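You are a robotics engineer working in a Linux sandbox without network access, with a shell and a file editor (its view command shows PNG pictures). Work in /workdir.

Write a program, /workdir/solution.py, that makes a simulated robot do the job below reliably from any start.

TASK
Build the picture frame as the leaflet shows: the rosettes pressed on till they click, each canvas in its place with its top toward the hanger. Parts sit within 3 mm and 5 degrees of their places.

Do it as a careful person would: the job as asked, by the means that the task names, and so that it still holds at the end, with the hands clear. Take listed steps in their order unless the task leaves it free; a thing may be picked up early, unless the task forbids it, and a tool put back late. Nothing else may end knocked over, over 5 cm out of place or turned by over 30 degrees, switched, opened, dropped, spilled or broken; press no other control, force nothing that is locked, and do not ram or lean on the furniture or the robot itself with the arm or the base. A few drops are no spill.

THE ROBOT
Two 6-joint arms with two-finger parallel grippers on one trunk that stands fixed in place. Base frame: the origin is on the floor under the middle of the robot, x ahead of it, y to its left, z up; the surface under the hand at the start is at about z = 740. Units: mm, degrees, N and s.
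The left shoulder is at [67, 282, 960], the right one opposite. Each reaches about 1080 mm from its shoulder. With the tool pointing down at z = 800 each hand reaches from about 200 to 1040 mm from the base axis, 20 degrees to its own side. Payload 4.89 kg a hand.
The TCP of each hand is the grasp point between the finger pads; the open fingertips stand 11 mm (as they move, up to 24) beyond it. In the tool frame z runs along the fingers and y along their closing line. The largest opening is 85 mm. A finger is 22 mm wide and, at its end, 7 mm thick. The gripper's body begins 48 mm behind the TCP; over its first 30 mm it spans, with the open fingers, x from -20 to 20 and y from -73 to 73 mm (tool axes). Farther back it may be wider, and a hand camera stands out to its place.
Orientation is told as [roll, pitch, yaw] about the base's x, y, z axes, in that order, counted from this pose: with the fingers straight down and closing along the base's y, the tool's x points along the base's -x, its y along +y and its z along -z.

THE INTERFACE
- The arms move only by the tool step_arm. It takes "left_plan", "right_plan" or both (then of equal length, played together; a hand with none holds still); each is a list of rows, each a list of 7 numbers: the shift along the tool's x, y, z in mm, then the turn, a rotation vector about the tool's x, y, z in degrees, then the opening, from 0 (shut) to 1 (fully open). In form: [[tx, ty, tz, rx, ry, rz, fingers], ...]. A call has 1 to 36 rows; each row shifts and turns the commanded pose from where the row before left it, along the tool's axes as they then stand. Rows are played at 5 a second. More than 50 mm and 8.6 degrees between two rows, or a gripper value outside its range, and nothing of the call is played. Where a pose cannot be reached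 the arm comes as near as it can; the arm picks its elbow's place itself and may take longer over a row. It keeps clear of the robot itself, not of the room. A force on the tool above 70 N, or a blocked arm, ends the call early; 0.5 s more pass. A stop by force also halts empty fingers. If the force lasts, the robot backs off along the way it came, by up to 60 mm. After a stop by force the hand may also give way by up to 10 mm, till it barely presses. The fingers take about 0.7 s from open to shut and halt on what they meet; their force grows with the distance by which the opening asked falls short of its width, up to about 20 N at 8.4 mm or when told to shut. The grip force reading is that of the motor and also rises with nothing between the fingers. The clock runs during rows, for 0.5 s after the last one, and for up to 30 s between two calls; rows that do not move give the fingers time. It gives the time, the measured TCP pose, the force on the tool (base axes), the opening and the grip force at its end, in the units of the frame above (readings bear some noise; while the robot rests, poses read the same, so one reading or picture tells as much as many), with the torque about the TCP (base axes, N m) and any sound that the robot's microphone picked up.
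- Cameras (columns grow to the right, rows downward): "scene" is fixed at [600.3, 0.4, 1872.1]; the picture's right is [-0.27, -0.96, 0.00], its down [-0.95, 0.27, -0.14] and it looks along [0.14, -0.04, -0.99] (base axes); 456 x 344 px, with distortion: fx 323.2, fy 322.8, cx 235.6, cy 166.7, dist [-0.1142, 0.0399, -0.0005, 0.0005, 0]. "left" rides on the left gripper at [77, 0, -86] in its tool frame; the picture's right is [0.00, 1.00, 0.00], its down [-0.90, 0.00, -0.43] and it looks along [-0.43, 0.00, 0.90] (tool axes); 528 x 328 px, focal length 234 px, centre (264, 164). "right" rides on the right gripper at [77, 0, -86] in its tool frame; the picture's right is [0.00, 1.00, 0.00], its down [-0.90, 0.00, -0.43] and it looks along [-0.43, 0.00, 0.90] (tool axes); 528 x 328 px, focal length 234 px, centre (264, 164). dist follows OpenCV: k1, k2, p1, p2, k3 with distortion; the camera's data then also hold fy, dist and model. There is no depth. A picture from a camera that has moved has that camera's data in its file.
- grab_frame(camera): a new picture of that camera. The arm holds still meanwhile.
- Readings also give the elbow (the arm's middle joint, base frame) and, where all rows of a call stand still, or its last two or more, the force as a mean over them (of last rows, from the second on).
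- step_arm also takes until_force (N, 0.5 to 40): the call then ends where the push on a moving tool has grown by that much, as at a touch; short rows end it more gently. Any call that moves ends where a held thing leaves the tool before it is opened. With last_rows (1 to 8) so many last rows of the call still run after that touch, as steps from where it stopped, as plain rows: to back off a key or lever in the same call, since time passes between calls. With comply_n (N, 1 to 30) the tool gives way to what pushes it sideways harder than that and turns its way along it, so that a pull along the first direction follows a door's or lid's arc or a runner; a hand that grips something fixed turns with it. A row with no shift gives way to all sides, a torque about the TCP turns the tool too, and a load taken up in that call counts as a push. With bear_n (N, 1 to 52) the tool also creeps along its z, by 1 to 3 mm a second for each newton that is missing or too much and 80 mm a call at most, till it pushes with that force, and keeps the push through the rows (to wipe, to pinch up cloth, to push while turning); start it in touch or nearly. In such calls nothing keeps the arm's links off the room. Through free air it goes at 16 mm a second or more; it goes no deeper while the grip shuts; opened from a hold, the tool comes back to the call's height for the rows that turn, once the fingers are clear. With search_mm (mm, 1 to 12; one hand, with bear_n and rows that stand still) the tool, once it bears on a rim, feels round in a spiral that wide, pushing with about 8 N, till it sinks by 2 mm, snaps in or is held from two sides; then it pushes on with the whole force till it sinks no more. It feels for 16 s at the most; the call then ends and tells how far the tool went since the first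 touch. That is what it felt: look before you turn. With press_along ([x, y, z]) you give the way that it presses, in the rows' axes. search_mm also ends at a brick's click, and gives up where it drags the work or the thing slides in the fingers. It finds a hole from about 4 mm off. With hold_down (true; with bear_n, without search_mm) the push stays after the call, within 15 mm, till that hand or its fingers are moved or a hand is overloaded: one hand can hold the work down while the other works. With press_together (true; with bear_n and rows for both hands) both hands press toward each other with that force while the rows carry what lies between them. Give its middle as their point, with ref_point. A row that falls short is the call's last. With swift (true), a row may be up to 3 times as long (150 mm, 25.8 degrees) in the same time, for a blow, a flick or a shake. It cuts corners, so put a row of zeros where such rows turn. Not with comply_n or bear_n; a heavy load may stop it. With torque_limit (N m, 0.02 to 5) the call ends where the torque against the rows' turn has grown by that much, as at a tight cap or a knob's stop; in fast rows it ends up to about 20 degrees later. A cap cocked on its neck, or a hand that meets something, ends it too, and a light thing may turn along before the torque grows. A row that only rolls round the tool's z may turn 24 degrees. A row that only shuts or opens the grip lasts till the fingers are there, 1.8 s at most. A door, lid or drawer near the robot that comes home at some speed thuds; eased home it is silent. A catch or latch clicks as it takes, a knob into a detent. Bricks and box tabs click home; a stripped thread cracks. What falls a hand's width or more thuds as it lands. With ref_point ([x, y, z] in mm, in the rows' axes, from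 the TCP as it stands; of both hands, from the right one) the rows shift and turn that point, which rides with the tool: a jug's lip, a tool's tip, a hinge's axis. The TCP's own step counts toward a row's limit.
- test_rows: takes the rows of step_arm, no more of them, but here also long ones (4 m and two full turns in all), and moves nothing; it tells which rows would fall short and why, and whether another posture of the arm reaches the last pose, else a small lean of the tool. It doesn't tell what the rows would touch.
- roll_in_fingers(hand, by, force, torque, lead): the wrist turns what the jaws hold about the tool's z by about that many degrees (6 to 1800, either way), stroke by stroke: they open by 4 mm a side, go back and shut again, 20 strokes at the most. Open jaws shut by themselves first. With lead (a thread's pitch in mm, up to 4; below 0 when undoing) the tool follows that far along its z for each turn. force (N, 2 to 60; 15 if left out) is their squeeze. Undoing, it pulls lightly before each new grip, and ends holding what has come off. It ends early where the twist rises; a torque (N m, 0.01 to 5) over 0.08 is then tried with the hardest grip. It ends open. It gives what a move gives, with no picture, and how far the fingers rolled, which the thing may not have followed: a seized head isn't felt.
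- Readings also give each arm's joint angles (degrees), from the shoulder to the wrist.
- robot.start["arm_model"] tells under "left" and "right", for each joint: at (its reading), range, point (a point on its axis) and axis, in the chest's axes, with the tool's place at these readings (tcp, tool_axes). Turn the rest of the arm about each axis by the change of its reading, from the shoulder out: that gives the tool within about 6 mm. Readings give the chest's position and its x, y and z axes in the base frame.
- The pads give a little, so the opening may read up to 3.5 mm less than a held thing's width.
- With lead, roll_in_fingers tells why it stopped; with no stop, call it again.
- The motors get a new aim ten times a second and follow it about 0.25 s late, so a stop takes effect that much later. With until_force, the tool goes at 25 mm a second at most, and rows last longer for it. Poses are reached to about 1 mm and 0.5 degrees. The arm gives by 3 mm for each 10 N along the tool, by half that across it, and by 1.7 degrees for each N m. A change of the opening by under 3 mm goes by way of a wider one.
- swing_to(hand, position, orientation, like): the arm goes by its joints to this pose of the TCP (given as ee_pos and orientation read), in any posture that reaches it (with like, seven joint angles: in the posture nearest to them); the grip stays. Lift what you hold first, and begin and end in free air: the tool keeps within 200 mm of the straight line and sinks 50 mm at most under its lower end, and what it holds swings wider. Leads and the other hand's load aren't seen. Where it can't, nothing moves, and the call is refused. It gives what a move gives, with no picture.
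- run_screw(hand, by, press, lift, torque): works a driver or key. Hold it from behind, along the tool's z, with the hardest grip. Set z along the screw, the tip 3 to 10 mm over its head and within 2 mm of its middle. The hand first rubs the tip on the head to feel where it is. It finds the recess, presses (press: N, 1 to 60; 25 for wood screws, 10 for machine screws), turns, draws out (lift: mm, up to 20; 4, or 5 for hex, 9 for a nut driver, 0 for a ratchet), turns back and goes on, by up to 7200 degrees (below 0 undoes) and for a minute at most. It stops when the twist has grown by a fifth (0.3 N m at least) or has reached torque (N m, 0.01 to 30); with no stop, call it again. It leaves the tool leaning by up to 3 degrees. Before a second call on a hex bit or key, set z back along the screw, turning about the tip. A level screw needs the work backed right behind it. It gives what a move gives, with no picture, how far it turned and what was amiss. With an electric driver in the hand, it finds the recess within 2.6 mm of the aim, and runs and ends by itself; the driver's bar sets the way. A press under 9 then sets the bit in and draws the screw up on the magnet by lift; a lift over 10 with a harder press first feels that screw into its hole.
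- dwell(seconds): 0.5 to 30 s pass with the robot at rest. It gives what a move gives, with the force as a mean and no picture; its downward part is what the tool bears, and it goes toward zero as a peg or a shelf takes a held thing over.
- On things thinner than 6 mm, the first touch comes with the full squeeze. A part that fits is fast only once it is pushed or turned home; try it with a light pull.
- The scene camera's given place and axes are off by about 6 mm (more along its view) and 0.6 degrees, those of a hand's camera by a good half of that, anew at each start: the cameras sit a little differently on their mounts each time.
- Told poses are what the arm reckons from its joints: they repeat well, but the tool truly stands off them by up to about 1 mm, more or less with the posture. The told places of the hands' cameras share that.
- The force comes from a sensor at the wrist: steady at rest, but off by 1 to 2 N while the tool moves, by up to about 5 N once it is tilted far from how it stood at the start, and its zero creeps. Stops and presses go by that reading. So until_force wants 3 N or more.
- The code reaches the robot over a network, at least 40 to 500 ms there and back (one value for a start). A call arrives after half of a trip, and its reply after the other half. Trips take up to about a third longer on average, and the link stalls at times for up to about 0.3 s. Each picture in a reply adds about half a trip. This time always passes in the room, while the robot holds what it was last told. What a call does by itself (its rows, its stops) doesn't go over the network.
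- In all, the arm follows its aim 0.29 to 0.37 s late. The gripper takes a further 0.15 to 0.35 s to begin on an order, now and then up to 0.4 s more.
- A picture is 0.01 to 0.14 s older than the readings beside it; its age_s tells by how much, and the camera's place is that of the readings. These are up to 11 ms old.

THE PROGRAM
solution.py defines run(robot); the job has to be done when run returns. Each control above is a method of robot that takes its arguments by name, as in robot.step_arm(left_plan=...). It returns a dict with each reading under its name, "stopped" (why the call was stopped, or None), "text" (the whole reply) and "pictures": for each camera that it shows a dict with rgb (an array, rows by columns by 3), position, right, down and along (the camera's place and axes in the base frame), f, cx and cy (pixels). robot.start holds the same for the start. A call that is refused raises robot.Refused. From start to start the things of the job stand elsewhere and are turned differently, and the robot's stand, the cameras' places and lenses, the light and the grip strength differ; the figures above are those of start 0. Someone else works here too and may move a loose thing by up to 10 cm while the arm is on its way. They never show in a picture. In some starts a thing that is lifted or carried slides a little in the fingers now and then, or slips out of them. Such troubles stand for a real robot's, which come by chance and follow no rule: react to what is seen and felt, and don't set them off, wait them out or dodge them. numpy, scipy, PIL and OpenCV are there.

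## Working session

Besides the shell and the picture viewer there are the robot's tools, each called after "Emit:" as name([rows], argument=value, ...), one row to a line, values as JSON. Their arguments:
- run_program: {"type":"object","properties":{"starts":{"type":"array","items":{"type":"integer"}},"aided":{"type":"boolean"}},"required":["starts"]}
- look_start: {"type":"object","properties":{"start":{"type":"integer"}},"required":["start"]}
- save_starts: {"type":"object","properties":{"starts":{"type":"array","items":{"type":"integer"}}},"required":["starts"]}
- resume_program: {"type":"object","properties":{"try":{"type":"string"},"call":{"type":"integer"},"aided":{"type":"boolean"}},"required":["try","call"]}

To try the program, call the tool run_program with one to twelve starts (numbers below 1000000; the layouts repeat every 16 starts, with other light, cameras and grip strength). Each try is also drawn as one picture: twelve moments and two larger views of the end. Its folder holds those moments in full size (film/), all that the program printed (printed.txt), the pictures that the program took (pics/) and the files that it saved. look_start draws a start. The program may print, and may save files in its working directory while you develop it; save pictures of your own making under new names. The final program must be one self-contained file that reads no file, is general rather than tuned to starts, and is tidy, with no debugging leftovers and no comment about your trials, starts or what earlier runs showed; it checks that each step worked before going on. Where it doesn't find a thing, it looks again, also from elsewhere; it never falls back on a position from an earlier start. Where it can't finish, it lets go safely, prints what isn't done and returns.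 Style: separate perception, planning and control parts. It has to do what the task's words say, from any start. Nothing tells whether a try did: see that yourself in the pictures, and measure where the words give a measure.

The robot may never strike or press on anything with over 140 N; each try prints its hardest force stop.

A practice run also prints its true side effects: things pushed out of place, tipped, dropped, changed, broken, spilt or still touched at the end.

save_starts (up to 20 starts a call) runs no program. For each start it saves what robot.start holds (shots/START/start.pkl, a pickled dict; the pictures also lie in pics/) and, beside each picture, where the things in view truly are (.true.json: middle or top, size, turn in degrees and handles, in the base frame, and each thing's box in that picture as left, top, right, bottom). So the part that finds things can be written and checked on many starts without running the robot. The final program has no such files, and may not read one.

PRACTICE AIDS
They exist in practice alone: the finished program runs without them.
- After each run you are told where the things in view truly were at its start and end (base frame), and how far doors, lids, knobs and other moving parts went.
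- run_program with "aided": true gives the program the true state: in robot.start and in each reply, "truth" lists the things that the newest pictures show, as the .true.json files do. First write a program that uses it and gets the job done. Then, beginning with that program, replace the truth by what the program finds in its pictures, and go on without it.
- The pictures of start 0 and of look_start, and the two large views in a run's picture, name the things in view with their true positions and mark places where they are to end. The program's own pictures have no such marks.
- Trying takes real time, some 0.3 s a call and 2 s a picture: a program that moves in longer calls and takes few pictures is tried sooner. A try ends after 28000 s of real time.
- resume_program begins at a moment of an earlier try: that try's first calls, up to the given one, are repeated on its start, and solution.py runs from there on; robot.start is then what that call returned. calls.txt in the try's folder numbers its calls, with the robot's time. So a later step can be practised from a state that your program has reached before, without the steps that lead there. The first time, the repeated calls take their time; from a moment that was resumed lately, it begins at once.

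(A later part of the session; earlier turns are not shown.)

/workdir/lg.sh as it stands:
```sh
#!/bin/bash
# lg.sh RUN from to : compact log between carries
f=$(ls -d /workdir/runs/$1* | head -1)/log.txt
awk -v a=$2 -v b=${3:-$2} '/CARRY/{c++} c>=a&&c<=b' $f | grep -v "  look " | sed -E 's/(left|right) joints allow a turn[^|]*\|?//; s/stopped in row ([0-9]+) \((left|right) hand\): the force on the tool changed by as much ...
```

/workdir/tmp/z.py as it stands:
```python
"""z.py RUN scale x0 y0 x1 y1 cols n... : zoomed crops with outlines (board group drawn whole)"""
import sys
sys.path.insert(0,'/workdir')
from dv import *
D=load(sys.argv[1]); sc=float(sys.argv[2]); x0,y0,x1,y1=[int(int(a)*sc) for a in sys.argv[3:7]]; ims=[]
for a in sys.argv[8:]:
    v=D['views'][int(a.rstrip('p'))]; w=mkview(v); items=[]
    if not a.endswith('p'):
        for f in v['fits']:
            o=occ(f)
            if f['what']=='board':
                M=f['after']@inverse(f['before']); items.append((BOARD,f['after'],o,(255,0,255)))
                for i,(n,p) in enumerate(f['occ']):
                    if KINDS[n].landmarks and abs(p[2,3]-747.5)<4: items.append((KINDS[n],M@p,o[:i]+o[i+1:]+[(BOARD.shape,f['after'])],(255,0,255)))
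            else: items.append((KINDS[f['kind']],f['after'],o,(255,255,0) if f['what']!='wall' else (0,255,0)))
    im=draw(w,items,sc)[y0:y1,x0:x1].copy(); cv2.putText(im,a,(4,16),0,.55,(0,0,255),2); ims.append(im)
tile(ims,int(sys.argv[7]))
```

```bash
cd /workdir && W=210 ./lg.sh 013_start31 10 14 | grep -v " miss\| try " | head -130
```

```text
[188] CARRY rosette [ 931.77 -245.5 ] right x7 yaw23 lean-45 side-0 w22 slack 14.0 -> ('spot',array([940.,160.]),0) cost 3.97 real 558s
[189] 22 t 366.5 [923.7,-248.5,812.8] [0.0,-44.9,21.6] F [-0.6,-0.3,-0.4] M [0.02,-0.11,-0.02] gap 36.3 
[190] lying rosette [61] sup 0.33 moved [-4.34 3.96 0. 0. 0. 3.97] at [ 927.5 -241.47 740. ] 3.0
[190] SETBACK the rosette is not where it was
[191] 14 t 370.2 [861.9,-248.2,942.1] [0.0,-0.3,-0.1] F [0.4,-0.5,0.3] M [0.07,0.07,-0.01] gap 85.1 
[192] presence short divider 0.12
[192] lying rosette [62] sup 0.59 moved [ 3.58 -1.7 0. 0. 0. -9.64] at [ 931.52 -243.55 740. ] 0.4
[192] detect [('rosette',[932.0,-244.0],0,0.77)]
[192] CARRY rosette [ 931.52 -243.55] right x0 yaw0 lean0 side0 w22 slack 14.0 -> ('spot',array([ 760.,-240.]),90) cost 2.55 real 574s
[193] 6 t 373.3 [931.3,-243.9,811.6] [0.0,0.2,0.4] F [0.0,-1.2,-0.2] M [0.14,0.02,-0.02] gap 36.3 
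[194] lying rosette [63] sup 0.60 moved [ -0.66 -0.4 0. 0. 0. -11.46] at [ 930.86 -243.95 740. ] -11.1
[195] 2 t 374.7 [931.1,-244.1,793.5] [0.0,0.2,-11.2] F [0.2,-0.8,-0.2] M [0.11,0.04,0.01] gap 36.3 
[196] 6 {uf8} t 376.6 [931.0,-244.1,766.7] [-0.2,-0.3,-11.1] F [0.6,-0.3,-0.1] M [0.05,0.1,0.0] gap 36.3 
[197] lying rosette [64] sup 0.65 moved [ 1.02 -0.83 0. 0. 0. -5.77] at [ 931.7 -244.96 740. ] -16.9
[198] 1 t 378.4 [930.9,-244.0,766.7] [-0.2,-0.3,-11.1] F [-0.1,-0.4,0.2] M [0.06,-0.01,-0.03] gap 23.1 
[199] 4 t 379.9 [930.8,-244.0,809.3] [-0.2,-0.3,-11.1] F [-0.1,-0.5,-1.0] M [0.08,-0.01,-0.02] gap 23.1 
[200] 15 t 383.7 [760.0,-241.3,808.5] [0.0,-0.2,90.0] F [0.8,-0.7,-0.2] M [0.13,0.09,-0.01] gap 23.1 
[201] held rosette [65] sup 0.53 moved [ 0.55 -0.12 0.02 -0. -0.01 -1.8 ] at [ 760.15 -239.79 781.82] 88.2
[202] 9 {uf6} t 386.4 [760.5,-240.9,771.2] [0.1,-0.2,91.6] F [-0.6,0.0,-0.4] M [0.02,-0.09,-0.02] gap 23.1 
[203] 6 {uf4.0} t 388.4 [760.5,-241.1,766.8] [0.1,-0.2,91.6] F [-0.1,-0.9,1.0] M [0.11,-0.06,0.01] gap 23.1 TOUCH@6
[204] 1 t 389.9 [760.5,-241.0,766.8] [0.1,-0.2,92.1] F [0.1,-0.2,-0.1] M [0.03,-0.01,0.0] gap 29.7 
[205] 4 t 391.4 [760.1,-241.0,805.5] [0.1,-0.2,92.1] F [-0.1,0.2,-0.6] M [-0.02,0.0,-0.04] gap 29.7 
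[205] CARRY rosette [ 760. -240.] left x-2 yaw-135 lean-15 side0 w22 slack 14.0 -> bottom right rosette cost 0.47 real 606s
[206] 14 t 395.0 [558.6,-558.8,1001.3] [-0.1,-0.4,-0.5] F [0.2,-0.5,0.1] M [0.09,0.01,-0.03] gap 85.1 
[207] 36 t 402.9 [709.5,-37.9,859.1] [0.0,-11.2,-33.9] F [-1.2,0.7,0.3] M [-0.11,-0.17,0.01] gap 36.7 
[208] 12 t 406.1 [758.1,-237.5,811.8] [0.0,-15.0,-44.9] F [-0.3,0.5,-1.3] M [-0.11,-0.08,0.01] gap 36.7 
[209] lying rosette [66] sup 0.41 moved [-2.2 1.1 0. 0. 0. -2.7] at [ 758.9 -242.2 740. ] 87.3
[209] SETBACK the rosette is not where it was
[210] 7 t 408.4 [684.6,-225.8,939.4] [-3.4,-3.9,0.0] F [-0.1,0.3,-1.0] M [-0.07,-0.04,-0.01] gap 85.1 
[211] presence short divider 0.10
[211] lying rosette [67] sup 0.68 moved [ 4.72 -0.71 0. 0. 0. -8.7 ] at [ 762.62 -243.02 740. ] -18.7
[211] detect [('rosette',[763.0,-243.0],-19,0.86)]
[211] CARRY rosette [ 762.62 -243.02] left x-2 yaw45 lean15 side0 w22 slack 14.0 -> bottom right rosette cost 0.47 real 627s
[212] 17 t 413.1 [761.3,-240.3,812.1] [0.2,15.1,116.4] F [-0.2,0.1,-0.9] M [-0.04,-0.05,0.0] gap 36.1 
[213] lying rosette [68] sup 0.67 moved [-3.02 -1.28 0. 0. 0. 21.27] at [ 759.35 -243.27 740. ] 2.6
[214] 4 t 414.9 [757.5,-241.3,796.6] [0.0,15.0,137.5] F [-0.7,0.3,0.6] M [-0.03,-0.1,0.01] gap 36.1 
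[215] 6 {uf8} t 416.8 [757.0,-240.8,767.3] [0.0,14.9,137.6] F [0.3,-0.5,0.3] M [0.09,0.02,0.03] gap 36.1 
[216] lying rosette [69] sup 0.73 moved [-1.36 0.81 0. 0. 0. 1.84] at [ 757.95 -242.52 740. ] 4.4
[217] 1 t 418.6 [757.0,-240.8,767.6] [0.0,15.0,137.6] F [0.0,-0.7,-0.2] M [0.1,-0.03,0.04] gap 24.0 
[218] 4 t 420.1 [757.2,-240.9,809.8] [0.0,15.0,137.6] F [0.1,1.1,-0.6] M [-0.16,-0.03,-0.04] gap 24.0 
[219] 11 t 423.1 [934.8,74.5,810.5] [-0.1,14.8,131.3] F [-0.3,0.5,-0.3] M [-0.07,-0.08,-0.01] gap 24.0 
[220] held rosette [70] sup 0.25 moved [-0.42 0.69 -0. 0.03 0.02 2.67] at [936.64 73.89 782.9 ] 89.0
[220] board board [70] sup 0.91 moved [-0.17 0.87 -0.58 -0.06 0.03 -0.02] at [860.65 -48.86 739.59] 86.2
[221] 3 {uf8} t 424.8 [934.3,73.5,800.0] [-0.2,14.8,131.3] F [0.2,0.6,-0.1] M [-0.07,0.03,-0.01] gap 24.0 
[222] 3 t 426.1 [933.8,74.7,799.4] [-0.2,14.8,131.3] F [0.2,0.5,-0.3] M [-0.06,0.0,-0.02] gap 24.0 
[223] 3 t 427.4 [934.7,73.9,800.2] [-0.2,14.8,131.3] F [-0.1,-0.1,-1.0] M [-0.01,-0.05,0.01] gap 24.0 
[224] 3 t 428.7 [933.5,74.8,799.7] [-0.2,14.8,131.3] F [-0.2,0.2,-0.7] M [-0.04,-0.06,0.02] gap 24.0 
[225] 3 t 430.1 [934.1,73.9,799.3] [-0.2,14.8,131.3] F [-1.1,0.8,-0.4] M [-0.12,-0.17,0.02] gap 24.0 
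[226] 12 {uf4.0} t 432.0 [934.4,73.8,796.5] [-0.2,14.8,131.3] F [-1.1,0.6,0.6] M [-0.1,-0.21,0.02] gap 24.0 TOUCH@7
[226] height 8.0
[227] 4 {'bear_n': 10,'search_mm': 4} t 444.6 [938.8,80.0,788.3] [0.0,15.4,131.3] F [0.8,-0.5,1.6] M [-0.03,-0.04,0.01] gap 22.4 the left tool went since the first touch: [4.7,6.3,-8.2] | stopped in row 4 (left
[227] height -0.2
[228] 10 {uf25} t 447.4 [938.9,80.2,788.1] [0.1,15.7,131.3] F [0.1,-1.0,14.3] M [-0.16,0.17,-0.01] gap 22.4 
[229] 3 t 448.7 [938.7,80.0,800.7] [0.0,15.4,131.3] F [0.0,0.6,-0.3] M [-0.07,-0.02,-0.03] gap 22.4 
[230] held rosette [71] sup 0.54 moved [-1.56 0.57 2.62 0.02 0.01 -4.24] at [940.72 78.01 775.75] 82.1
[230] board board [71] sup 0.98 moved [ 3.12 1.49 0.97 0.11 -0.03 1.84] at [859.37 -45.65 740.55] 88.0
[230] SETBACK the rosette sits badly in the fingers
[231] 2 t 450.2 [939.0,80.3,807.6] [0.0,15.4,131.3] F [0.3,0.0,-0.8] M [-0.02,0.02,-0.01] gap 22.4 
[232] 5 t 452.2 [938.1,161.2,807.1] [0.0,15.0,139.4] F [0.5,-0.2,-0.1] M [0.03,0.04,-0.01] gap 22.4 
[233] held rosette [72] sup 0.64 moved [-3.25 -3.24 8.14 0.01 -0.01 -4.59] at [943.45 156.38 790.27] 85.5
[234] 11 {uf6} t 455.5 [934.0,164.4,766.1] [0.1,14.9,143.6] F [-0.6,-0.1,0.8] M [0.05,-0.14,0.03] gap 22.4 TOUCH@11
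[234] SETBACK something is in the way of the rosette
[235] 4 t 457.0 [933.5,164.2,808.3] [0.1,14.9,143.6] F [0.7,0.4,-1.1] M [-0.06,0.03,-0.03] gap 22.4 
[236] 1 t 458.2 [934.3,164.6,798.1] [0.2,14.9,143.6] F [0.1,-0.1,-0.8] M [0.0,-0.02,0.01] gap 22.4 
[237] held rosette [73] sup 0.71 moved [-0.19 0. 0. -0. -0.03 1.28] at [939.95 159.97 781.27] 91.0
[238] 9 {uf6} t 461.1 [934.6,164.2,766.3] [-0.4,15.4,143.0] F [0.1,0.4,1.5] M [-0.05,-0.05,0.02] gap 22.4 TOUCH@9
[238] SETBACK something is in the way of the rosette
[239] 4 t 462.6 [934.6,164.6,807.8] [-0.4,15.3,142.9] F [0.1,0.8,-0.6] M [-0.11,-0.02,-0.03] gap 22.4 
[240] 1 t 463.8 [935.0,164.6,799.2] [0.2,14.9,142.6] F [-0.5,0.0,-0.1] M [0.01,-0.11,0.03] gap 22.4 
[241] held rosette [74] sup 0.75 moved [-0.04 0. 0.01 -0. -0.03 0.42] at [940.56 159.84 782.37] 90.4
[242] 9 {uf6} t 466.6 [934.2,165.0,766.4] [0.1,14.9,142.1] F [-0.4,0.7,1.2] M [-0.09,-0.1,0.01] gap 22.4 TOUCH@9
[242] SETBACK something is in the way of the rosette
[243] 4 t 468.2 [933.8,165.1,807.7] [0.2,14.9,142.1] F [-0.3,0.6,0.3] M [-0.07,-0.04,-0.01] gap 22.4 
[244] 1 t 469.4 [934.8,164.8,798.2] [-0.4,15.3,141.9] F [0.0,0.2,-0.5] M [-0.02,-0.04,0.01] gap 22.4 
[245] held rosette [75] sup 0.65 moved [-0.05 -0.01 0. -0.01 -0.03 0.33] at [940.52 159.98 781.43] 90.2
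[246] 9 {uf6} t 472.3 [934.0,164.9,766.2] [0.1,14.9,142.1] F [0.2,0.4,0.5] M [-0.04,-0.05,-0.01] gap 22.4 TOUCH@9
[246] SETBACK something is in the way of the rosette
[247] 4 t 473.8 [934.3,165.3,808.0] [0.2,14.9,142.1] F [0.7,-0.7,-0.5] M [0.1,0.06,0.01] gap 22.4 
[248] 1 t 475.0 [933.9,165.0,798.5] [0.1,15.3,141.6] F [0.4,-0.2,0.0] M [0.05,0.05,0.01] gap 22.4 
[249] held rosette [76] sup 0.70 moved [ 0.04 0.01 0.01 0. -0.02 -0.28] at [939.49 160.05 781.75] 89.4
[250] 9 {uf6} t 477.9 [934.7,164.3,766.3] [0.1,14.8,142.1] F [-0.2,0.9,0.6] M [-0.14,-0.12,0.01] gap 22.4 TOUCH@9
[250] SETBACK something is in the way of the rosette
[251] 4 t 479.4 [935.0,164.7,807.0] [0.2,14.8,142.1] F [0.3,0.9,-0.9] M [-0.13,0.0,-0.03] gap 22.4 
[252] 1 t 480.6 [934.4,165.1,798.9] [0.2,15.3,142.1] F [0.1,1.1,0.2] M [-0.14,0.0,-0.01] gap 22.4 
[253] held rosette [77] sup 0.74 moved [ 0.01 0. 0.01 -0. -0.03 0.13] at [940.01 160.21 782.14] 90.1
[254] 9 {uf6} t 483.5 [934.6,164.9,766.1] [-0.1,15.0,142.0] F [-0.8,0.5,-0.3] M [-0.11,-0.21,0.03] gap 22.4 TOUCH@9
[254] SETBACK something is in the way of the rosette
[255] 4 t 485.0 [934.3,164.5,807.4] [-0.2,15.0,141.9] F [0.3,0.5,0.5] M [-0.05,0.04,-0.01] gap 22.4 
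[256] 1 t 486.2 [934.7,165.3,799.1] [-0.1,14.9,142.0] F [-0.6,1.1,-0.3] M [-0.15,-0.11,0.0] gap 22.4 
[257] held rosette [78] sup 0.67 moved [-0.01 -0.01 0. -0.01 -0.02 0.01] at [940.29 160.53 782.3 ] 90.1
[258] 9 {uf6} t 488.8 [934.4,165.1,768.3] [0.3,15.5,142.1] F [-0.1,1.3,-0.1] M [-0.17,-0.04,-0.04] gap 0.0 stopped in row 9 (left hand): the held thing left the tool; the commanded pose is now the measured one
[258] SETBACK the rosette has left the fingers
[259] 4 t 490.3 [934.5,165.2,808.7] [0.3,15.5,142.1] F [-0.2,0.6,-0.3] M [-0.08,-0.07,-0.02] gap 0.0 
[260] 21 t 495.2 [873.6,164.5,942.6] [0.0,-0.1,-0.1] F [0.0,0.7,-1.3] M [-0.12,-0.01,0.0] gap 85.1 
[261] lying rosette [79] sup 0.60 moved [0.43 1. 0. 0. 0. 2.73] at [880.65 198.16 740. ] 12.7
[261] detect [('rosette',[881.0,198.0],13,0.82)]
[261] CARRY rosette [880.65 198.16] left x-1 yaw45 lean7 side-0 w22 slack 7.0 -> bottom right rosette cost 0.44 real 788s
[262] 22 t 500.8 [879.2,199.6,812.4] [0.2,7.4,147.8] F [0.0,0.7,-0.1] M [-0.1,0.0,0.01] gap 29.7 
[263] lying rosette [80] sup 0.82 moved [ 0.7 0.43 0. 0. 0. 19.86] at [881.25 198.73 740. ] 32.6
[264] 3 t 502.4 [879.1,198.9,795.7] [-0.2,7.6,167.6] F [0.1,0.1,0.3] M [-0.03,0.0,0.02] gap 29.7 
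[265] 6 {uf8} t 504.3 [878.9,199.0,767.7] [0.3,7.3,167.6] F [-0.1,-0.1,-0.1] M [0.0,-0.03,0.02] gap 29.7 
[266] lying rosette [81] sup 0.78 moved [-0.39 0.04 0. 0. 0. 0.94] at [880.9 198.55 740. ] 33.5
[267] 1 t 505.9 [879.1,198.9,766.9] [0.3,7.3,167.6] F [-0.3,0.6,-0.2] M [-0.08,-0.06,0.01] gap 22.4 
[268] 4 t 507.4 [879.0,199.1,808.8] [0.3,7.3,167.6] F [-0.6,0.2,-0.4] M [-0.03,-0.1,0.0] gap 22.4 
[269] 6 t 509.3 [930.0,80.3,809.2] [-0.2,7.4,133.1] F [-0.1,0.5,-1.3] M [-0.1,-0.02,0.0] gap 22.4 
[270] held rosette [82] sup 0.85 moved [-0.75 0.23 -0.02 0.01 0.04 1.11] at [931.62 78.7 782.29] 89.2
[270] board board [82] sup 0.95 moved [ 0.27 -0.15 0.03 -0.01 0.02 -0. ] at [859.52 -45.38 740.58] 88.0
[271] 2 {uf8} t 510.8 [929.9,81.7,800.3] [-0.2,7.4,132.0] F [0.0,0.6,-0.4] M [-0.09,-0.01,0.0] gap 22.4 
[272] 12 {uf4.0} t 513.9 [929.5,81.8,789.3] [-0.1,7.4,132.0] F [0.1,-0.5,0.8] M [-0.02,-0.06,0.03] gap 22.4 heard: snap | TOUCH@12
[272] height 0.6
[273] 1 t 515.7 [929.5,81.8,789.3] [-0.1,7.4,132.0] F [0.0,0.2,-0.6] M [-0.03,-0.01,0.02] gap 29.7 
[274] 3 t 517.0 [929.7,81.6,819.5] [-0.1,7.5,132.0] F [-0.3,0.6,-0.5] M [-0.09,-0.04,-0.02] gap 29.7 
[275] board board [83] sup 0.89 moved [-0.08 0.05 -0.14 -0. -0.01 0.02] at [859.47 -45.46 740.44] 88.1
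[275] fitted rosette [83] sup 0.89 moved [ 0.59 0.63 0. 0. -0. 0.25] at [930.85 80.34 761.68] 88.3
```

```bash
cd /workdir && python3 tmp/z.py 013_start31 3 190 90 340 240 4 61p 63p 64p 65p 66p 68p 69p 70p 71p 72p 73p 81p
```

```text
(no output)
```

View /workdir/tmp/a.png

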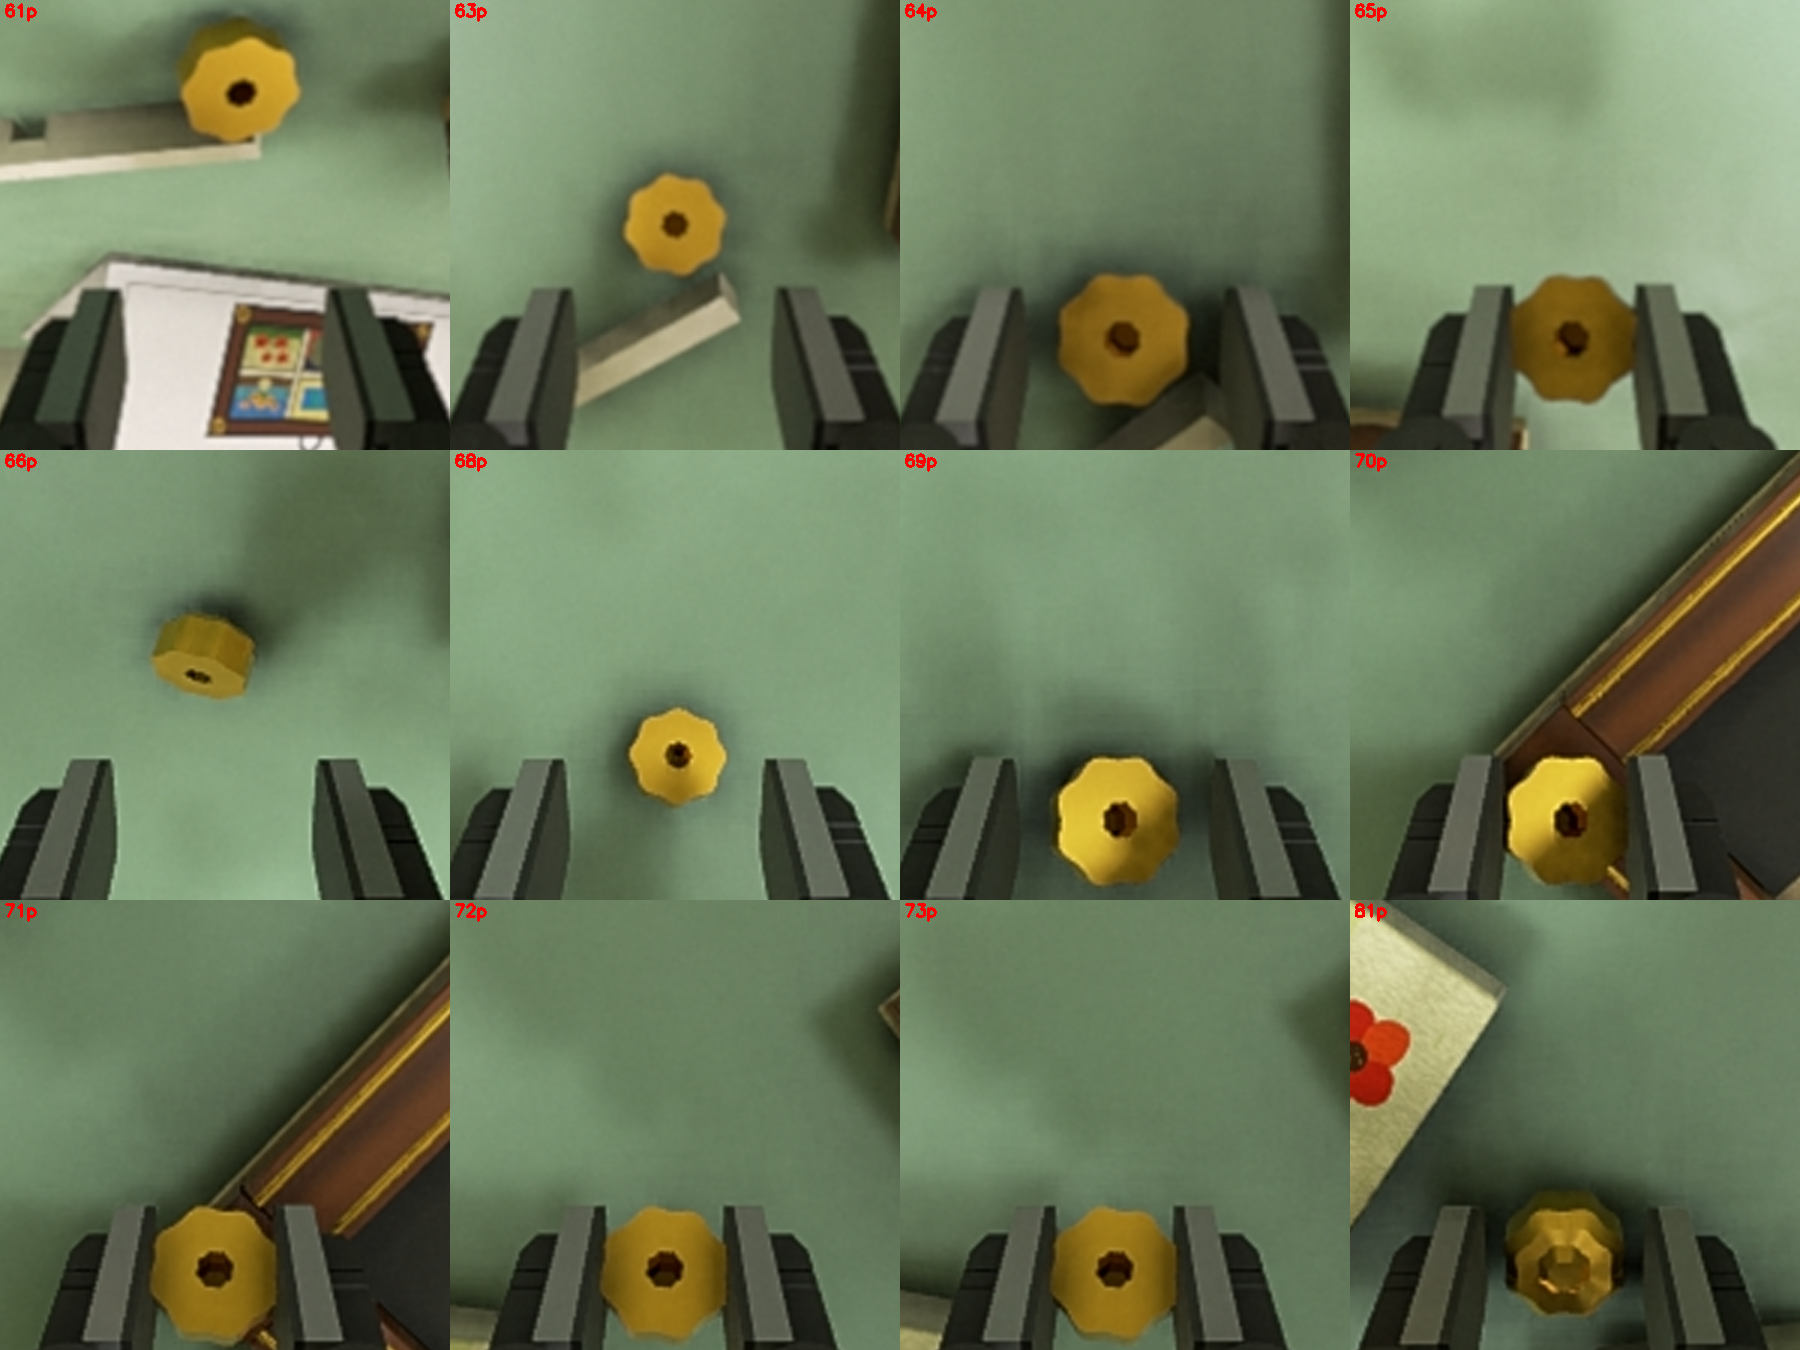

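```bash
cd /workdir && grep -h -B3 -A7 "left the tool" runs/01[1-3]_*/log.txt | grep -v "  look\|SETBACK\| try \|presence\|motif\| miss" | sed -E 's/; the commanded.*//; s/F \[.*gap/gap/; s/ +/ /g' | cut -c1-200 | head -120
```

```text
[177] lying rosette [59] sup 0.78 moved [-0.12 0.37 0. 0. 0. 0.46] at [ 685.29 -213.66 740. ] -5.7
[178] step left 1 t 350.1 [685.7, -214.9, 766.2] [0.1, 0.0, -6.3] gap 22.4 left joints allow a turn about the tool's z of: [200.0, -140.0]
[179] step left 4 t 351.6 [685.8, -214.8, 808.2] [0.1, 0.0, -6.3] gap 22.4 left joints allow a turn about the tool's z of: [200.0, -140.0]
[180] step left 13 t 353.6 [776.4, -80.6, 807.9] [-0.4, -0.2, -40.5] gap 0.0 left joints allow a turn about the tool's z of: [160.0, -190.0] | stopped in row 7 (left hand): the held thing left the too
[181] step left 6 t 355.6 [710.6, -82.0, 951.0] [-0.1, -0.1, 0.4] gap 84.7 left joints allow a turn about the tool's z of: [200.0, -140.0]
[182] lying rosette [60] sup 0.70 moved [ 1.58 -2.16 0. 0. 0. -0.55] at [ 715.78 -168.89 740. ] -5.5
[182] lying rosette [60] sup 0.72 moved [ 8.99 -4.31 0. 0. 0. -10.82] at [ 918. -139.28 740. ] -0.8
[182] detect [('rosette', [716.0, -169.0], -6, 0.84)]
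[182] CARRY rosette [ 715.78 -168.89] left x0 yaw0 lean0 side0 w22 slack 14.0 -> top left rosette cost 0.18 real 629s
[183] step left 6 t 358.1 [714.6, -169.1, 811.5] [0.3, 0.1, -5.8] gap 36.7 left joints allow a turn about the tool's z of: [200.0, -140.0]
--
[380] lying long divider [100] sup 0.99 moved [-1.4 -0.16 0. 0. 0. 0.04] at [1008.35 -28.4 740. ] 71.8
[381] step right 1 t 799.5 [986.8, -94.6, 771.0] [-0.1, -30.4, 71.8] gap 7.9 right joints allow a turn about the tool's z of: [230.0, -110.0]
[382] step right 4 t 801.2 [986.1, -94.1, 813.5] [-0.1, -30.4, 71.8] gap 0.0 right joints allow a turn about the tool's z of: [230.0, -110.0]
[383] step right 6 t 802.2 [985.8, -94.5, 812.0] [0.1, -30.3, 71.8] gap 0.0 right joints allow a turn about the tool's z of: [230.0, -110.0] | stopped in row 1 (right hand): the held thing left the to
[384] step right 12 t 805.7 [903.0, -99.9, 947.0] [1.7, -5.1, -0.3] gap 84.7 right joints allow a turn about the tool's z of: [160.0, -180.0]
[385] lying long divider [101] sup 0.77 moved [ 2.11 -2.29 0. 0. 0. -1.4 ] at [1008.6 -27.14 740. ] 71.8
[385] lying long divider [101] sup 0.35 moved [-4.69 0.67 0. 0. 0. -0.67] at [1014.28 -324.53 740. ] 129.0
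[385] detect [('long divider', [1009.0, -27.0], 72, 0.73)]
[385] CARRY long divider [1008.6 -27.14] right x-59 yaw0 lean-30 side0 w8 slack 14.0 -> long divider cost 2.09 real 1487s
[386] step right 11 t 810.5 [986.2, -94.3, 816.2] [0.2, -29.7, 71.8] gap 22.4 right joints allow a turn about the tool's z of: [240.0, -110.0]
--
[350] lying short divider [88] sup 0.70 moved [-0.09 -0.19 0. 0. 0. 0.01] at [ 891.55 -335.22 740. ] 97.2
[351] step right 1 t 768.6 [894.4, -355.6, 768.0] [0.0, -0.4, 97.2] gap 7.9 right joints allow a turn about the tool's z of: [270.0, -70.0]
[352] step right 4 t 770.2 [894.0, -355.6, 810.2] [0.0, -0.4, 97.2] gap 7.9 right joints allow a turn about the tool's z of: [270.0, -70.0]
[353] step right 17 t 772.8 [862.8, -175.8, 807.4] [-0.1, -0.3, 54.6] gap 0.0 right joints allow a turn about the tool's z of: [220.0, -120.0] | stopped in row 10 (right hand): the held thing left the
[354] step right 8 t 775.3 [801.2, -176.1, 945.4] [-0.4, 0.0, 0.6] gap 85.1 right joints allow a turn about the tool's z of: [160.0, -180.0]
[355] lying short divider [89] sup 0.82 moved [ 0.64 -1.15 0. 0. 0. 0.49] at [ 886.01 -279.29 740. ] 84.0
[355] lying short divider [89] sup 0.29 moved [-1.91 -7.38 0. 0. 0. -9.8 ] at [1060.29 -83.2 740. ] 84.1
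[355] detect [('short divider', [886.0, -279.0], 84, 0.81)]
[355] CARRY short divider [ 886.01 -279.29] right x-21 yaw0 lean0 side0 w8 slack 14.0 -> right short divider cost 0.26 real 1496s
[356] step right 12 t 779.8 [884.1, -299.9, 812.7] [0.1, -0.2, 84.2] gap 21.6 right joints allow a turn about the tool's z of: [260.0, -90.0]
--
[1036] held palm canvas [182] sup 0.23 moved [-1.38 0.35 -0.03 0.03 0.02 0.52] at [679.43 101.94 781.69] -89.7
[1037] step left 9 {'until_force': 6} t 2148.5 [679.2, 101.2, 813.9] [-0.1, -7.3, -90.2] gap 0.0 left joints allow a turn about the tool's z of: [90.0, -250.0] | stopped in row 1 (left hand): the held
[1038] step left 13 t 2152.1 [618.4, 101.7, 943.1] [0.3, 0.0, 0.0] gap 85.1 left joints allow a turn about the tool's z of: [190.0, -150.0]
[1039] lying palm canvas [183] sup 1.00 moved [ 0.11 -2.9 0. 0. 0. -0.61] at [680.3 101.09 740. ] -90.6
[1039] detect [('palm canvas', [680.0, 101.0], -91, 0.99)]
[1039] CARRY palm canvas [680.3 101.09] left x-2 yaw0 lean7 side0 w50 slack 14.0 -> palm canvas cost 0.17 real 4156s
--
[1133] step left 1 t 2341.7 [949.2, 423.0, 770.4] [0.0, -0.1, -114.5] gap 49.9 left joints allow a turn about the tool's z of: [50.0, -290.0]
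[1134] step left 4 t 2343.3 [949.3, 423.1, 812.8] [0.0, -0.1, -114.5] gap 49.9 left joints allow a turn about the tool's z of: [50.0, -290.0]
[1135] step left 11 t 2345.6 [869.6, 246.1, 810.9] [-0.1, 0.0, -100.9] gap 0.0 left joints allow a turn about the tool's z of: [70.0, -270.0] | stopped in row 8 (left hand): the held thing left the to
[1136] step left 15 t 2349.6 [808.7, 247.3, 945.7] [-0.2, -0.6, -0.1] gap 84.7 left joints allow a turn about the tool's z of: [170.0, -170.0]
[1137] lying cat canvas [198] sup 0.46 moved [-1.22 -1.66 0. 0. 0. 2.05] at [897.55 288.32 740. ] -57.9
[1137] lying cat canvas [198] sup 0.14 moved [ 0.47 -9.76 0. 0. 0. 4.83] at [874.91 339.08 740. ] 109.8
[1137] lying cat canvas [198] sup 0.09 moved [4.17 7.52 0. 0. 0. 4.55] at [836.79 288.98 740. ] 179.5
--
[1968] step left 1 t 4024.0 [680.4, 180.4, 771.8] [0.1, -7.3, -90.8] gap 49.9 left joints allow a turn about the tool's z of: [90.0, -260.0]
[1969] step left 4 t 4025.7 [680.2, 180.3, 814.1] [0.1, -7.3, -90.8] gap 49.9 left joints allow a turn about the tool's z of: [90.0, -260.0]
[1970] step left 7 t 4028.3 [875.3, 104.9, 812.9] [-0.7, -7.4, -90.7] gap 0.0 left joints allow a turn about the tool's z of: [90.0, -250.0] | stopped in row 7 (left hand): the held thing left the too
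[1971] step left 13 t 4031.8 [814.7, 105.2, 943.6] [-0.2, -0.1, -0.1] gap 85.1 left joints allow a turn about the tool's z of: [180.0, -160.0]
[1972] detect []
[1973] step left 15 t 4036.4 [879.1, 79.5, 870.3] [0.3, -0.1, 100.2] gap 85.1 left joints allow a turn about the tool's z of: [290.0, -60.0]
[1974] detect []
[1975] step left 29 t 4044.1 [880.0, 130.4, 870.6] [0.2, 0.2, -99.9] gap 85.1 left joints allow a turn about the tool's z of: [80.0, -260.0]
--
[2259] step left 1 t 4616.8 [939.3, 339.3, 765.8] [0.0, 0.0, -149.7] gap 70.0 left joints allow a turn about the tool's z of: [20.0, -320.0]
[2260] step left 4 t 4618.5 [939.4, 339.1, 807.8] [0.0, 0.0, -149.7] gap 70.0 left joints allow a turn about the tool's z of: [20.0, -320.0]
[2261] step left 23 t 4622.5 [861.6, 236.7, 807.0] [0.0, 0.1, -51.6] gap 25.3 left joints allow a turn about the tool's z of: [120.0, -220.0] | stopped in row 17 (left hand): the held thing left the t
[2262] step left 8 t 4625.1 [800.5, 236.0, 943.3] [0.2, 0.0, -0.1] gap 85.1 left joints allow a turn about the tool's z of: [170.0, -170.0]
[2263] lying harbour canvas [377] sup 0.48 moved [7.86 1.32 0. 0. 0. 5.56] at [862.98 270.21 740. ] -129.4
[2263] lying harbour canvas [377] sup 0.16 moved [ 0.24 -4.99 0. 0. 0. 1.69] at [843.58 297.68 740. ] 51.7
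[2263] lying harbour canvas [377] sup 0.36 moved [ -6.79 12.07 0. 0. 0. -12.96] at [1070.38 263.99 740. ] 177.0
--
[327] step left 1 t 648.0 [801.7, 422.1, 770.1] [0.3, -0.1, 25.9] gap 49.9 left joints allow a turn about the tool's z of: [190.0, -160.0]
[328] step left 4 t 649.5 [802.2, 422.0, 811.5] [0.4, 0.0, 25.9] gap 49.9 left joints allow a turn about the tool's z of: [190.0, -160.0]
[329] step left 18 t 651.9 [806.7, 262.5, 812.0] [0.2, 0.0, -18.0] gap 0.0 left joints allow a turn about the tool's z of: [160.0, -190.0] | stopped in row 10 (left hand): the held thing left the tool
[330] step left 6 t 653.9 [745.2, 264.2, 943.7] [0.0, 0.2, 0.5] gap 84.7 left joints allow a turn about the tool's z of: [170.0, -170.0]
[331] lying cat canvas [100] sup 0.55 moved [-1.99 1.16 0. 0. 0. 4.74] at [804.53 375.3 740. ] 14.7
[331] lying cat canvas [100] sup 0.31 moved [ 2.8 -8.04 0. 0. 0. 3.78] at [746.62 366.76 740. ] 178.8
[331] lying cat canvas [100] sup 0.10 moved [ -3.86 -11.49 0. 0. 0. -9.65] at [771.92 332.85 740. ] -124.7
--
[150] lying rosette [51] sup 0.79 moved [-0.33 0.01 0. 0. 0. 0.23] at [ 804.32 -419.41 740. ] 15.8
[151] step right 1 t 296.1 [804.9, -419.1, 766.5] [0.1, -0.2, 15.6] gap 22.4 right joints allow a turn about the tool's z of: [200.0, -150.0]
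[152] step right 4 t 297.6 [804.4, -419.1, 808.6] [0.1, -0.2, 15.6] gap 22.4 right joints allow a turn about the tool's z of: [200.0, -150.0]
[153] step right 11 t 300.9 [922.2, -179.6, 807.9] [0.3, 0.2, 86.0] gap 0.0 right joints allow a turn about the tool's z of: [250.0, -90.0] | stopped in row 11 (right hand): the held thing left the to
[154] step right 13 t 304.2 [861.0, -180.3, 943.1] [0.1, -0.3, -0.1] gap 84.7 right joints allow a turn about the tool's z of: [160.0, -180.0]
[155] lying rosette [52] sup 0.72 moved [ 3.22 -4.2 0. 0. 0. -5.98] at [ 931.77 -245.5 740. ] -1.0
[155] detect [('rosette', [932.0, -246.0], -1, 0.64)]
[155] CARRY rosette [ 734.49 -501.93] right x0 yaw45 lean0 side0 w22 slack 14.0 -> bottom left rosette cost 0.19 real 465s
[156] step right 20 t 311.0 [733.5, -501.9, 812.5] [0.2, 0.3, 49.6] gap 36.1 right joints allow a turn about the tool's z of: [240.0, -100.0]
--
[257] held rosette [78] sup 0.67 moved [-0.01 -0.01 0. -0.01 -0.02 0.01] at [940.29 160.53 782.3 ] 90.1
[258] step left 9 {'until_force': 6} t 488.8 [934.4, 165.1, 768.3] [0.3, 15.5, 142.1] gap 0.0 left joints allow a turn about the tool's z of: [320.0, -20.0] | stopped in row 9 (left hand): the held th
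[259] step left 4 t 490.3 [934.5, 165.2, 808.7] [0.3, 15.5, 142.1] gap 0.0 left joints allow a turn about the tool's z of: [320.0, -20.0]
[260] step left 21 t 495.2 [873.6, 164.5, 942.6] [0.0, -0.1, -0.1] gap 85.1 left joints allow a turn about the tool's z of: [180.0, -160.0]
[261] lying rosette [79] sup 0.60 moved [0.43 1. 0. 0. 0. 2.73] at [880.65 198.16 740. ] 12.7
[261] detect [('rosette', [881.0, 198.0], 13, 0.82)]
[261] CARRY rosette [880.65 198.16] left x-1 yaw45 lean7 side-0 w22 slack 7.0 -> bottom right rosette cost 0.44 real 788s
--
[395] lying short divider [102] sup 0.98 moved [-0.58 -0.11 0. 0. 0. -0.08] at [698.87 -58.95 740. ] 120.0
[396] step left 1 t 738.0 [687.5, -40.3, 768.4] [0.3, 0.4, 120.4] gap 7.9 left joints allow a turn about the tool's z of: [320.0, -20.0]
[397] step left 4 t 739.5 [687.5, -41.1, 811.1] [0.4, 0.0, 120.4] gap 7.9 left joints allow a turn about the tool's z of: [320.0, -20.0]
[398] step left 36 t 744.0 [750.3, -25.8, 811.1] [0.1, 0.0, -1.3] gap 0.0 left joints allow a turn about the tool's z of: [190.0, -150.0] | stopped in row 20 (left hand): the held thing left the tool
[399] step left 6 t 745.9 [689.0, -26.2, 943.0] [0.2, -0.2, 0.4] gap 85.1 left joints allow a turn about the tool's z of: [200.0, -150.0]
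[400] lying short divider [103] sup 0.68 moved [ 1.1 -1.03 0. 0. 0. 1.06] at [715.76 -40.19 740. ] 28.9
[400] detect [('short divider', [716.0, -40.0], 29, 0.75)]
[400] CARRY short divider [715.76 -40.19] left x21 yaw0 lean0 side0 w8 slack 14.0 -> right short divider cost 0.17 real 1299s
[401] step left 5 t 748.4 [733.9, -31.1, 814.0] [0.1, 0.4, 28.6] gap 21.6 left joints allow a turn about the tool's z of: [220.0, -120.0]
--
[405] lying short divider [105] sup 1.00 moved [ 0.25 0.29 0. 0. 0. -0.04] at [715.32 -40.04 740. ] 29.0
[406] step left 1 t 753.4 [733.5, -29.0, 768.1] [0.3, -0.1, 29.1] gap 7.9 left joints allow a turn about the tool's z of: [220.0, -120.0]
[407] step left 4 t 755.0 [733.1, -29.1, 810.4] [0.3, -0.1, 29.1] gap 7.3 left joints allow a turn about the tool's z of: [220.0, -120.0]
[408] step left 32 t 756.1 [737.5, -28.5, 810.7] [0.3, -0.1, 20.8] gap 0.0 left joints allow a turn about the tool's z of: [220.0, -130.0] | stopped in row 3 (left hand): the held thing left the tool
[409] step left 6 t 758.0 [676.4, -28.8, 942.9] [-0.1, -0.2, 0.3] gap 85.1 left joints allow a turn about the tool's z of: [200.0, -140.0]
[410] lying short divider [106] sup 0.57 moved [ 0.81 -1.15 0. 0. 0. 1.23] at [714.75 -39.14 740. ] 29.1
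[410] detect [('short divider', [715.0, -39.0], 29, 0.72)]
[410] CARRY short divider [714.75 -39.14] left x21 yaw0 lean0 side0 w8 slack 14.0 -> right short divider cost 0.17 real 1315s
[411] step left 5 t 760.7 [733.1, -28.8, 813.6] [0.0, 0.2, 29.1] gap 21.6 left joints allow a turn about the tool's z of: [220.0, -120.0]
```

```bash
cd /workdir && W=170 ./lg.sh 013_start31 15 16 | grep -v " miss\| try \|bear_n\| 1 t " | head -64
```

```text
[275] CARRY long divider [1009.14 -28.35] right x-59 yaw0 lean-30 side0 w8 slack 14.0 -> long divider cost 2.09 real 827s
[276] 19 t 522.6 [560.9,560.9,1000.7] [-0.3,0.0,-0.3] F [0.4,0.0,-0.7] M [0.0,0.05,0.01] gap 85.1 
[277] 19 t 527.1 [986.2,-94.6,814.7] [0.2,-29.9,71.8] F [-0.8,-1.0,-1.6] M [0.26,-0.16,-0.09] gap 22.0 
[278] lying long divider [84] sup 0.90 moved [0.54 0.58 0. 0. 0. 0.02] at [1008.75 -27.66 740. ] 71.8
[279] 2 t 528.6 [987.1,-94.5,798.6] [-0.3,-29.9,72.0] F [-1.2,0.2,-1.3] M [0.1,-0.16,-0.11] gap 22.0 
[280] 6 {uf8} t 530.6 [986.5,-95.2,770.4] [0.3,-30.0,71.7] F [-0.9,-1.0,-0.7] M [0.17,-0.11,-0.05] gap 22.0 
[281] lying long divider [85] sup 0.66 moved [-0.77 0.36 0. 0. 0. 0.05] at [1008.17 -28.28 740. ] 71.9
[283] 4 t 533.9 [986.6,-95.1,812.3] [0.3,-30.0,71.7] F [-0.5,-1.1,-2.0] M [0.28,-0.1,-0.03] gap 7.9 
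[284] 5 t 535.6 [856.0,-116.0,812.2] [0.0,-30.2,87.8] F [-0.2,-0.6,-1.4] M [0.18,0.0,-0.01] gap 7.9 
[285] held long divider [86] sup 0.76 moved [-1. -0.07 -1.98 -0.15 2.67 0.03] at [858.71 -46.62 780.03] 87.9
[285] board board [86] sup 0.81 moved [ 0.11 -0.81 0.08 -0.06 -0.13 -0.06] at [860.29 -45.38 740.52] 88.0
[286] 4 {uf8} t 537.6 [858.2,-116.2,794.6] [0.0,-32.8,88.2] F [-1.1,-0.1,-2.0] M [0.15,-0.13,-0.1] gap 7.9 
[287] 3 t 539.1 [858.0,-115.7,793.7] [0.3,-32.7,87.8] F [-0.7,-1.4,-2.0] M [0.32,-0.05,-0.06] gap 7.9 
[288] 3 t 540.4 [857.7,-116.1,794.0] [0.3,-32.7,87.8] F [-0.9,-0.8,-1.7] M [0.25,-0.08,-0.09] gap 7.9 
[289] 17 {uf4.0} t 543.9 [858.3,-116.4,781.0] [0.3,-33.0,87.8] F [-0.7,-0.7,0.2] M [0.37,-0.06,-0.04] gap 7.9 TOUCH@14
[289] height 4.0
[292] 5 {uf4.0} t 550.5 [858.2,-115.7,778.0] [0.3,-32.3,87.9] F [-0.1,-1.1,0.8] M [0.14,-0.03,-0.03] gap 7.9 TOUCH@5
[292] height 0.9
[293] held long divider [87] sup 1.00 moved [-0.71 -0. 0.38 0. -0.27 -0.03] at [860.63 -45.88 748.8 ] 88.0
[293] height 1.0
[293] corner 1.2
[295] 3 t 553.4 [858.3,-115.9,807.8] [-0.1,-32.7,88.0] F [-0.5,-1.3,-1.6] M [0.3,-0.04,-0.06] gap 14.7 
[296] board board [88] sup 0.80 moved [ 0.03 -0.21 -0.1 0.06 0.04 -0.01] at [860.49 -45.35 740.43] 88.0
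[296] fitted long divider [88] sup 1.00 moved [ 1.62 -0.07 0. 0. 0. 0.04] at [860.63 -43.75 747.98] 88.0
[296] CARRY short divider [ 886.48 -369.37] right x-21 yaw0 lean0 side0 w8 slack 14.0 -> left short divider cost 0.23 real 894s
[297] 17 t 558.9 [866.3,-363.6,813.7] [-0.1,0.0,-16.9] F [0.1,0.2,-0.6] M [-0.01,0.05,-0.01] gap 22.0 
[298] lying short divider [89] sup 1.00 moved [0.35 0.36 0. 0. 0. 0.07] at [ 886.03 -369.61 740. ] 162.9
[299] 2 t 560.2 [866.1,-363.3,796.6] [0.0,0.5,-17.4] F [0.1,0.1,0.2] M [-0.03,0.02,0.02] gap 22.0 
[300] 6 {uf8} t 562.2 [866.1,-363.2,768.7] [-0.1,0.0,-17.4] F [0.0,-0.4,-0.1] M [0.08,-0.02,0.02] gap 22.0 
[301] lying short divider [90] sup 1.00 moved [ 0.11 -0.11 0. 0. 0. -0. ] at [ 885.96 -369.47 740. ] 162.9
[303] 4 t 565.2 [866.4,-363.2,810.6] [-0.1,-0.1,-16.9] F [-0.4,-0.8,-1.0] M [0.11,-0.07,0.0] gap 7.9 
[304] 30 t 572.0 [881.3,-84.3,811.5] [-0.2,0.0,177.7] F [-0.3,-1.2,-0.7] M [0.17,-0.06,0.0] gap 7.9 
[305] held short divider [91] sup 1.00 moved [-1.78 -0.05 -0.12 -0.05 4.21 -0.14] at [862.32 -83.36 782.75] 177.5
[305] board board [91] sup 0.92 moved [-0.37 0.22 0.5 -0.17 0.05 -0.01] at [860.26 -45.72 740.92] 88.0
[305] wall long divider [91] sup 0.97 moved [-0.34 -0.19 -0. 0. 0. -0.03] at [860.55 -44.45 748.47] 88.0
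[306] 4 {uf8} t 574.0 [880.1,-85.2,792.2] [-0.1,-4.0,178.1] F [-0.7,-0.3,-0.6] M [0.05,-0.1,-0.02] gap 7.9 
[307] 16 {uf4.0} t 575.7 [879.9,-85.3,790.1] [-0.1,-4.4,178.1] F [0.8,-0.1,-0.5] M [0.01,0.14,0.03] gap 7.9 TOUCH@6
[307] height 14.4
[310] 8 {uf4.0} t 582.1 [880.1,-84.7,782.7] [0.1,-4.0,178.0] F [0.4,-1.0,0.2] M [0.18,0.04,-0.01] gap 7.9 TOUCH@4
[310] height 7.0
[313] 8 {uf4.0} t 588.6 [879.9,-85.0,782.8] [0.1,-4.0,178.1] F [0.5,-0.7,1.2] M [0.1,0.0,-0.01] gap 7.9 TOUCH@4
[313] height 7.1
[316] 8 {uf4.0} t 594.9 [880.3,-85.0,782.7] [0.1,-4.0,178.0] F [-0.4,-0.7,1.2] M [0.13,-0.05,-0.04] gap 7.9 TOUCH@4
[316] height 7.0
[319] 8 {uf4.0} t 601.3 [880.0,-84.9,782.6] [0.1,-4.0,178.1] F [0.5,-0.2,0.9] M [0.04,-0.02,0.0] gap 7.9 TOUCH@4
[319] height 6.9
[320] held short divider [92] sup 1.00 moved [-0.12 -0.05 0.12 -0.01 -0.15 0.1 ] at [859.19 -84.17 755.35] 178.0
[320] height 6.9
[321] 3 t 602.8 [879.9,-85.1,808.6] [0.1,-3.9,178.1] F [-0.3,0.3,-1.1] M [-0.07,-0.04,-0.02] gap 7.9 
[322] held short divider [93] sup 1.00 moved [ 0.21 0. 0.04 0.03 -0.08 0. ] at [858.9 -84.36 781.38] 178.0
[322] board board [93] sup 0.81 moved [ 0.19 0.13 -0.3 0.02 0.01 -0.04] at [860.14 -45.52 740.63] 87.9
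[322] wall long divider [93] sup 0.85 moved [-0.05 -2.95 -0.02 0. -0. 0.1 ] at [863.38 -44.41 748.17] 88.0
[323] 4 {uf8} t 604.8 [882.9,-85.5,793.0] [0.2,-4.0,178.1] F [0.5,-0.3,0.1] M [0.03,0.07,0.01] gap 7.9 
[324] 3 t 606.1 [883.1,-85.2,792.5] [0.2,-4.0,178.1] F [0.1,-0.2,-0.2] M [0.05,0.03,-0.01] gap 7.9 
[325] 17 {uf4.0} t 607.5 [884.2,-84.5,792.4] [0.1,-3.9,178.1] F [-0.2,0.3,0.0] M [0.01,-0.07,-0.03] gap 7.9 TOUCH@4
[325] height 17.0
[328] 17 {uf4.0} t 613.8 [883.5,-85.0,792.4] [-0.1,-4.0,178.0] F [0.0,0.1,0.5] M [0.03,-0.04,0.0] gap 7.9 TOUCH@3
[328] height 17.0
[331] 17 {uf4.0} t 620.1 [883.7,-84.8,792.2] [-0.1,-3.6,178.0] F [0.1,-0.6,0.2] M [0.08,-0.05,0.0] gap 7.9 TOUCH@4
[331] height 16.8
[334] 16 {uf4.0} t 626.4 [883.7,-84.8,792.0] [-0.2,-3.7,178.0] F [0.4,-0.9,1.0] M [0.11,-0.02,0.02] gap 7.9 TOUCH@3
[334] height 16.6
[337] 16 {uf4.0} t 632.9 [883.5,-84.6,791.9] [0.0,-3.7,177.8] F [-1.1,-0.7,1.0] M [0.1,-0.17,0.0] gap 7.9 TOUCH@4
[337] height 16.5
```

```bash
cd /workdir && python3 tmp/z.py 013_start31 2 60 30 480 260 2 91 91p 92p 93 95p 97p
```

```text
(no output)
```

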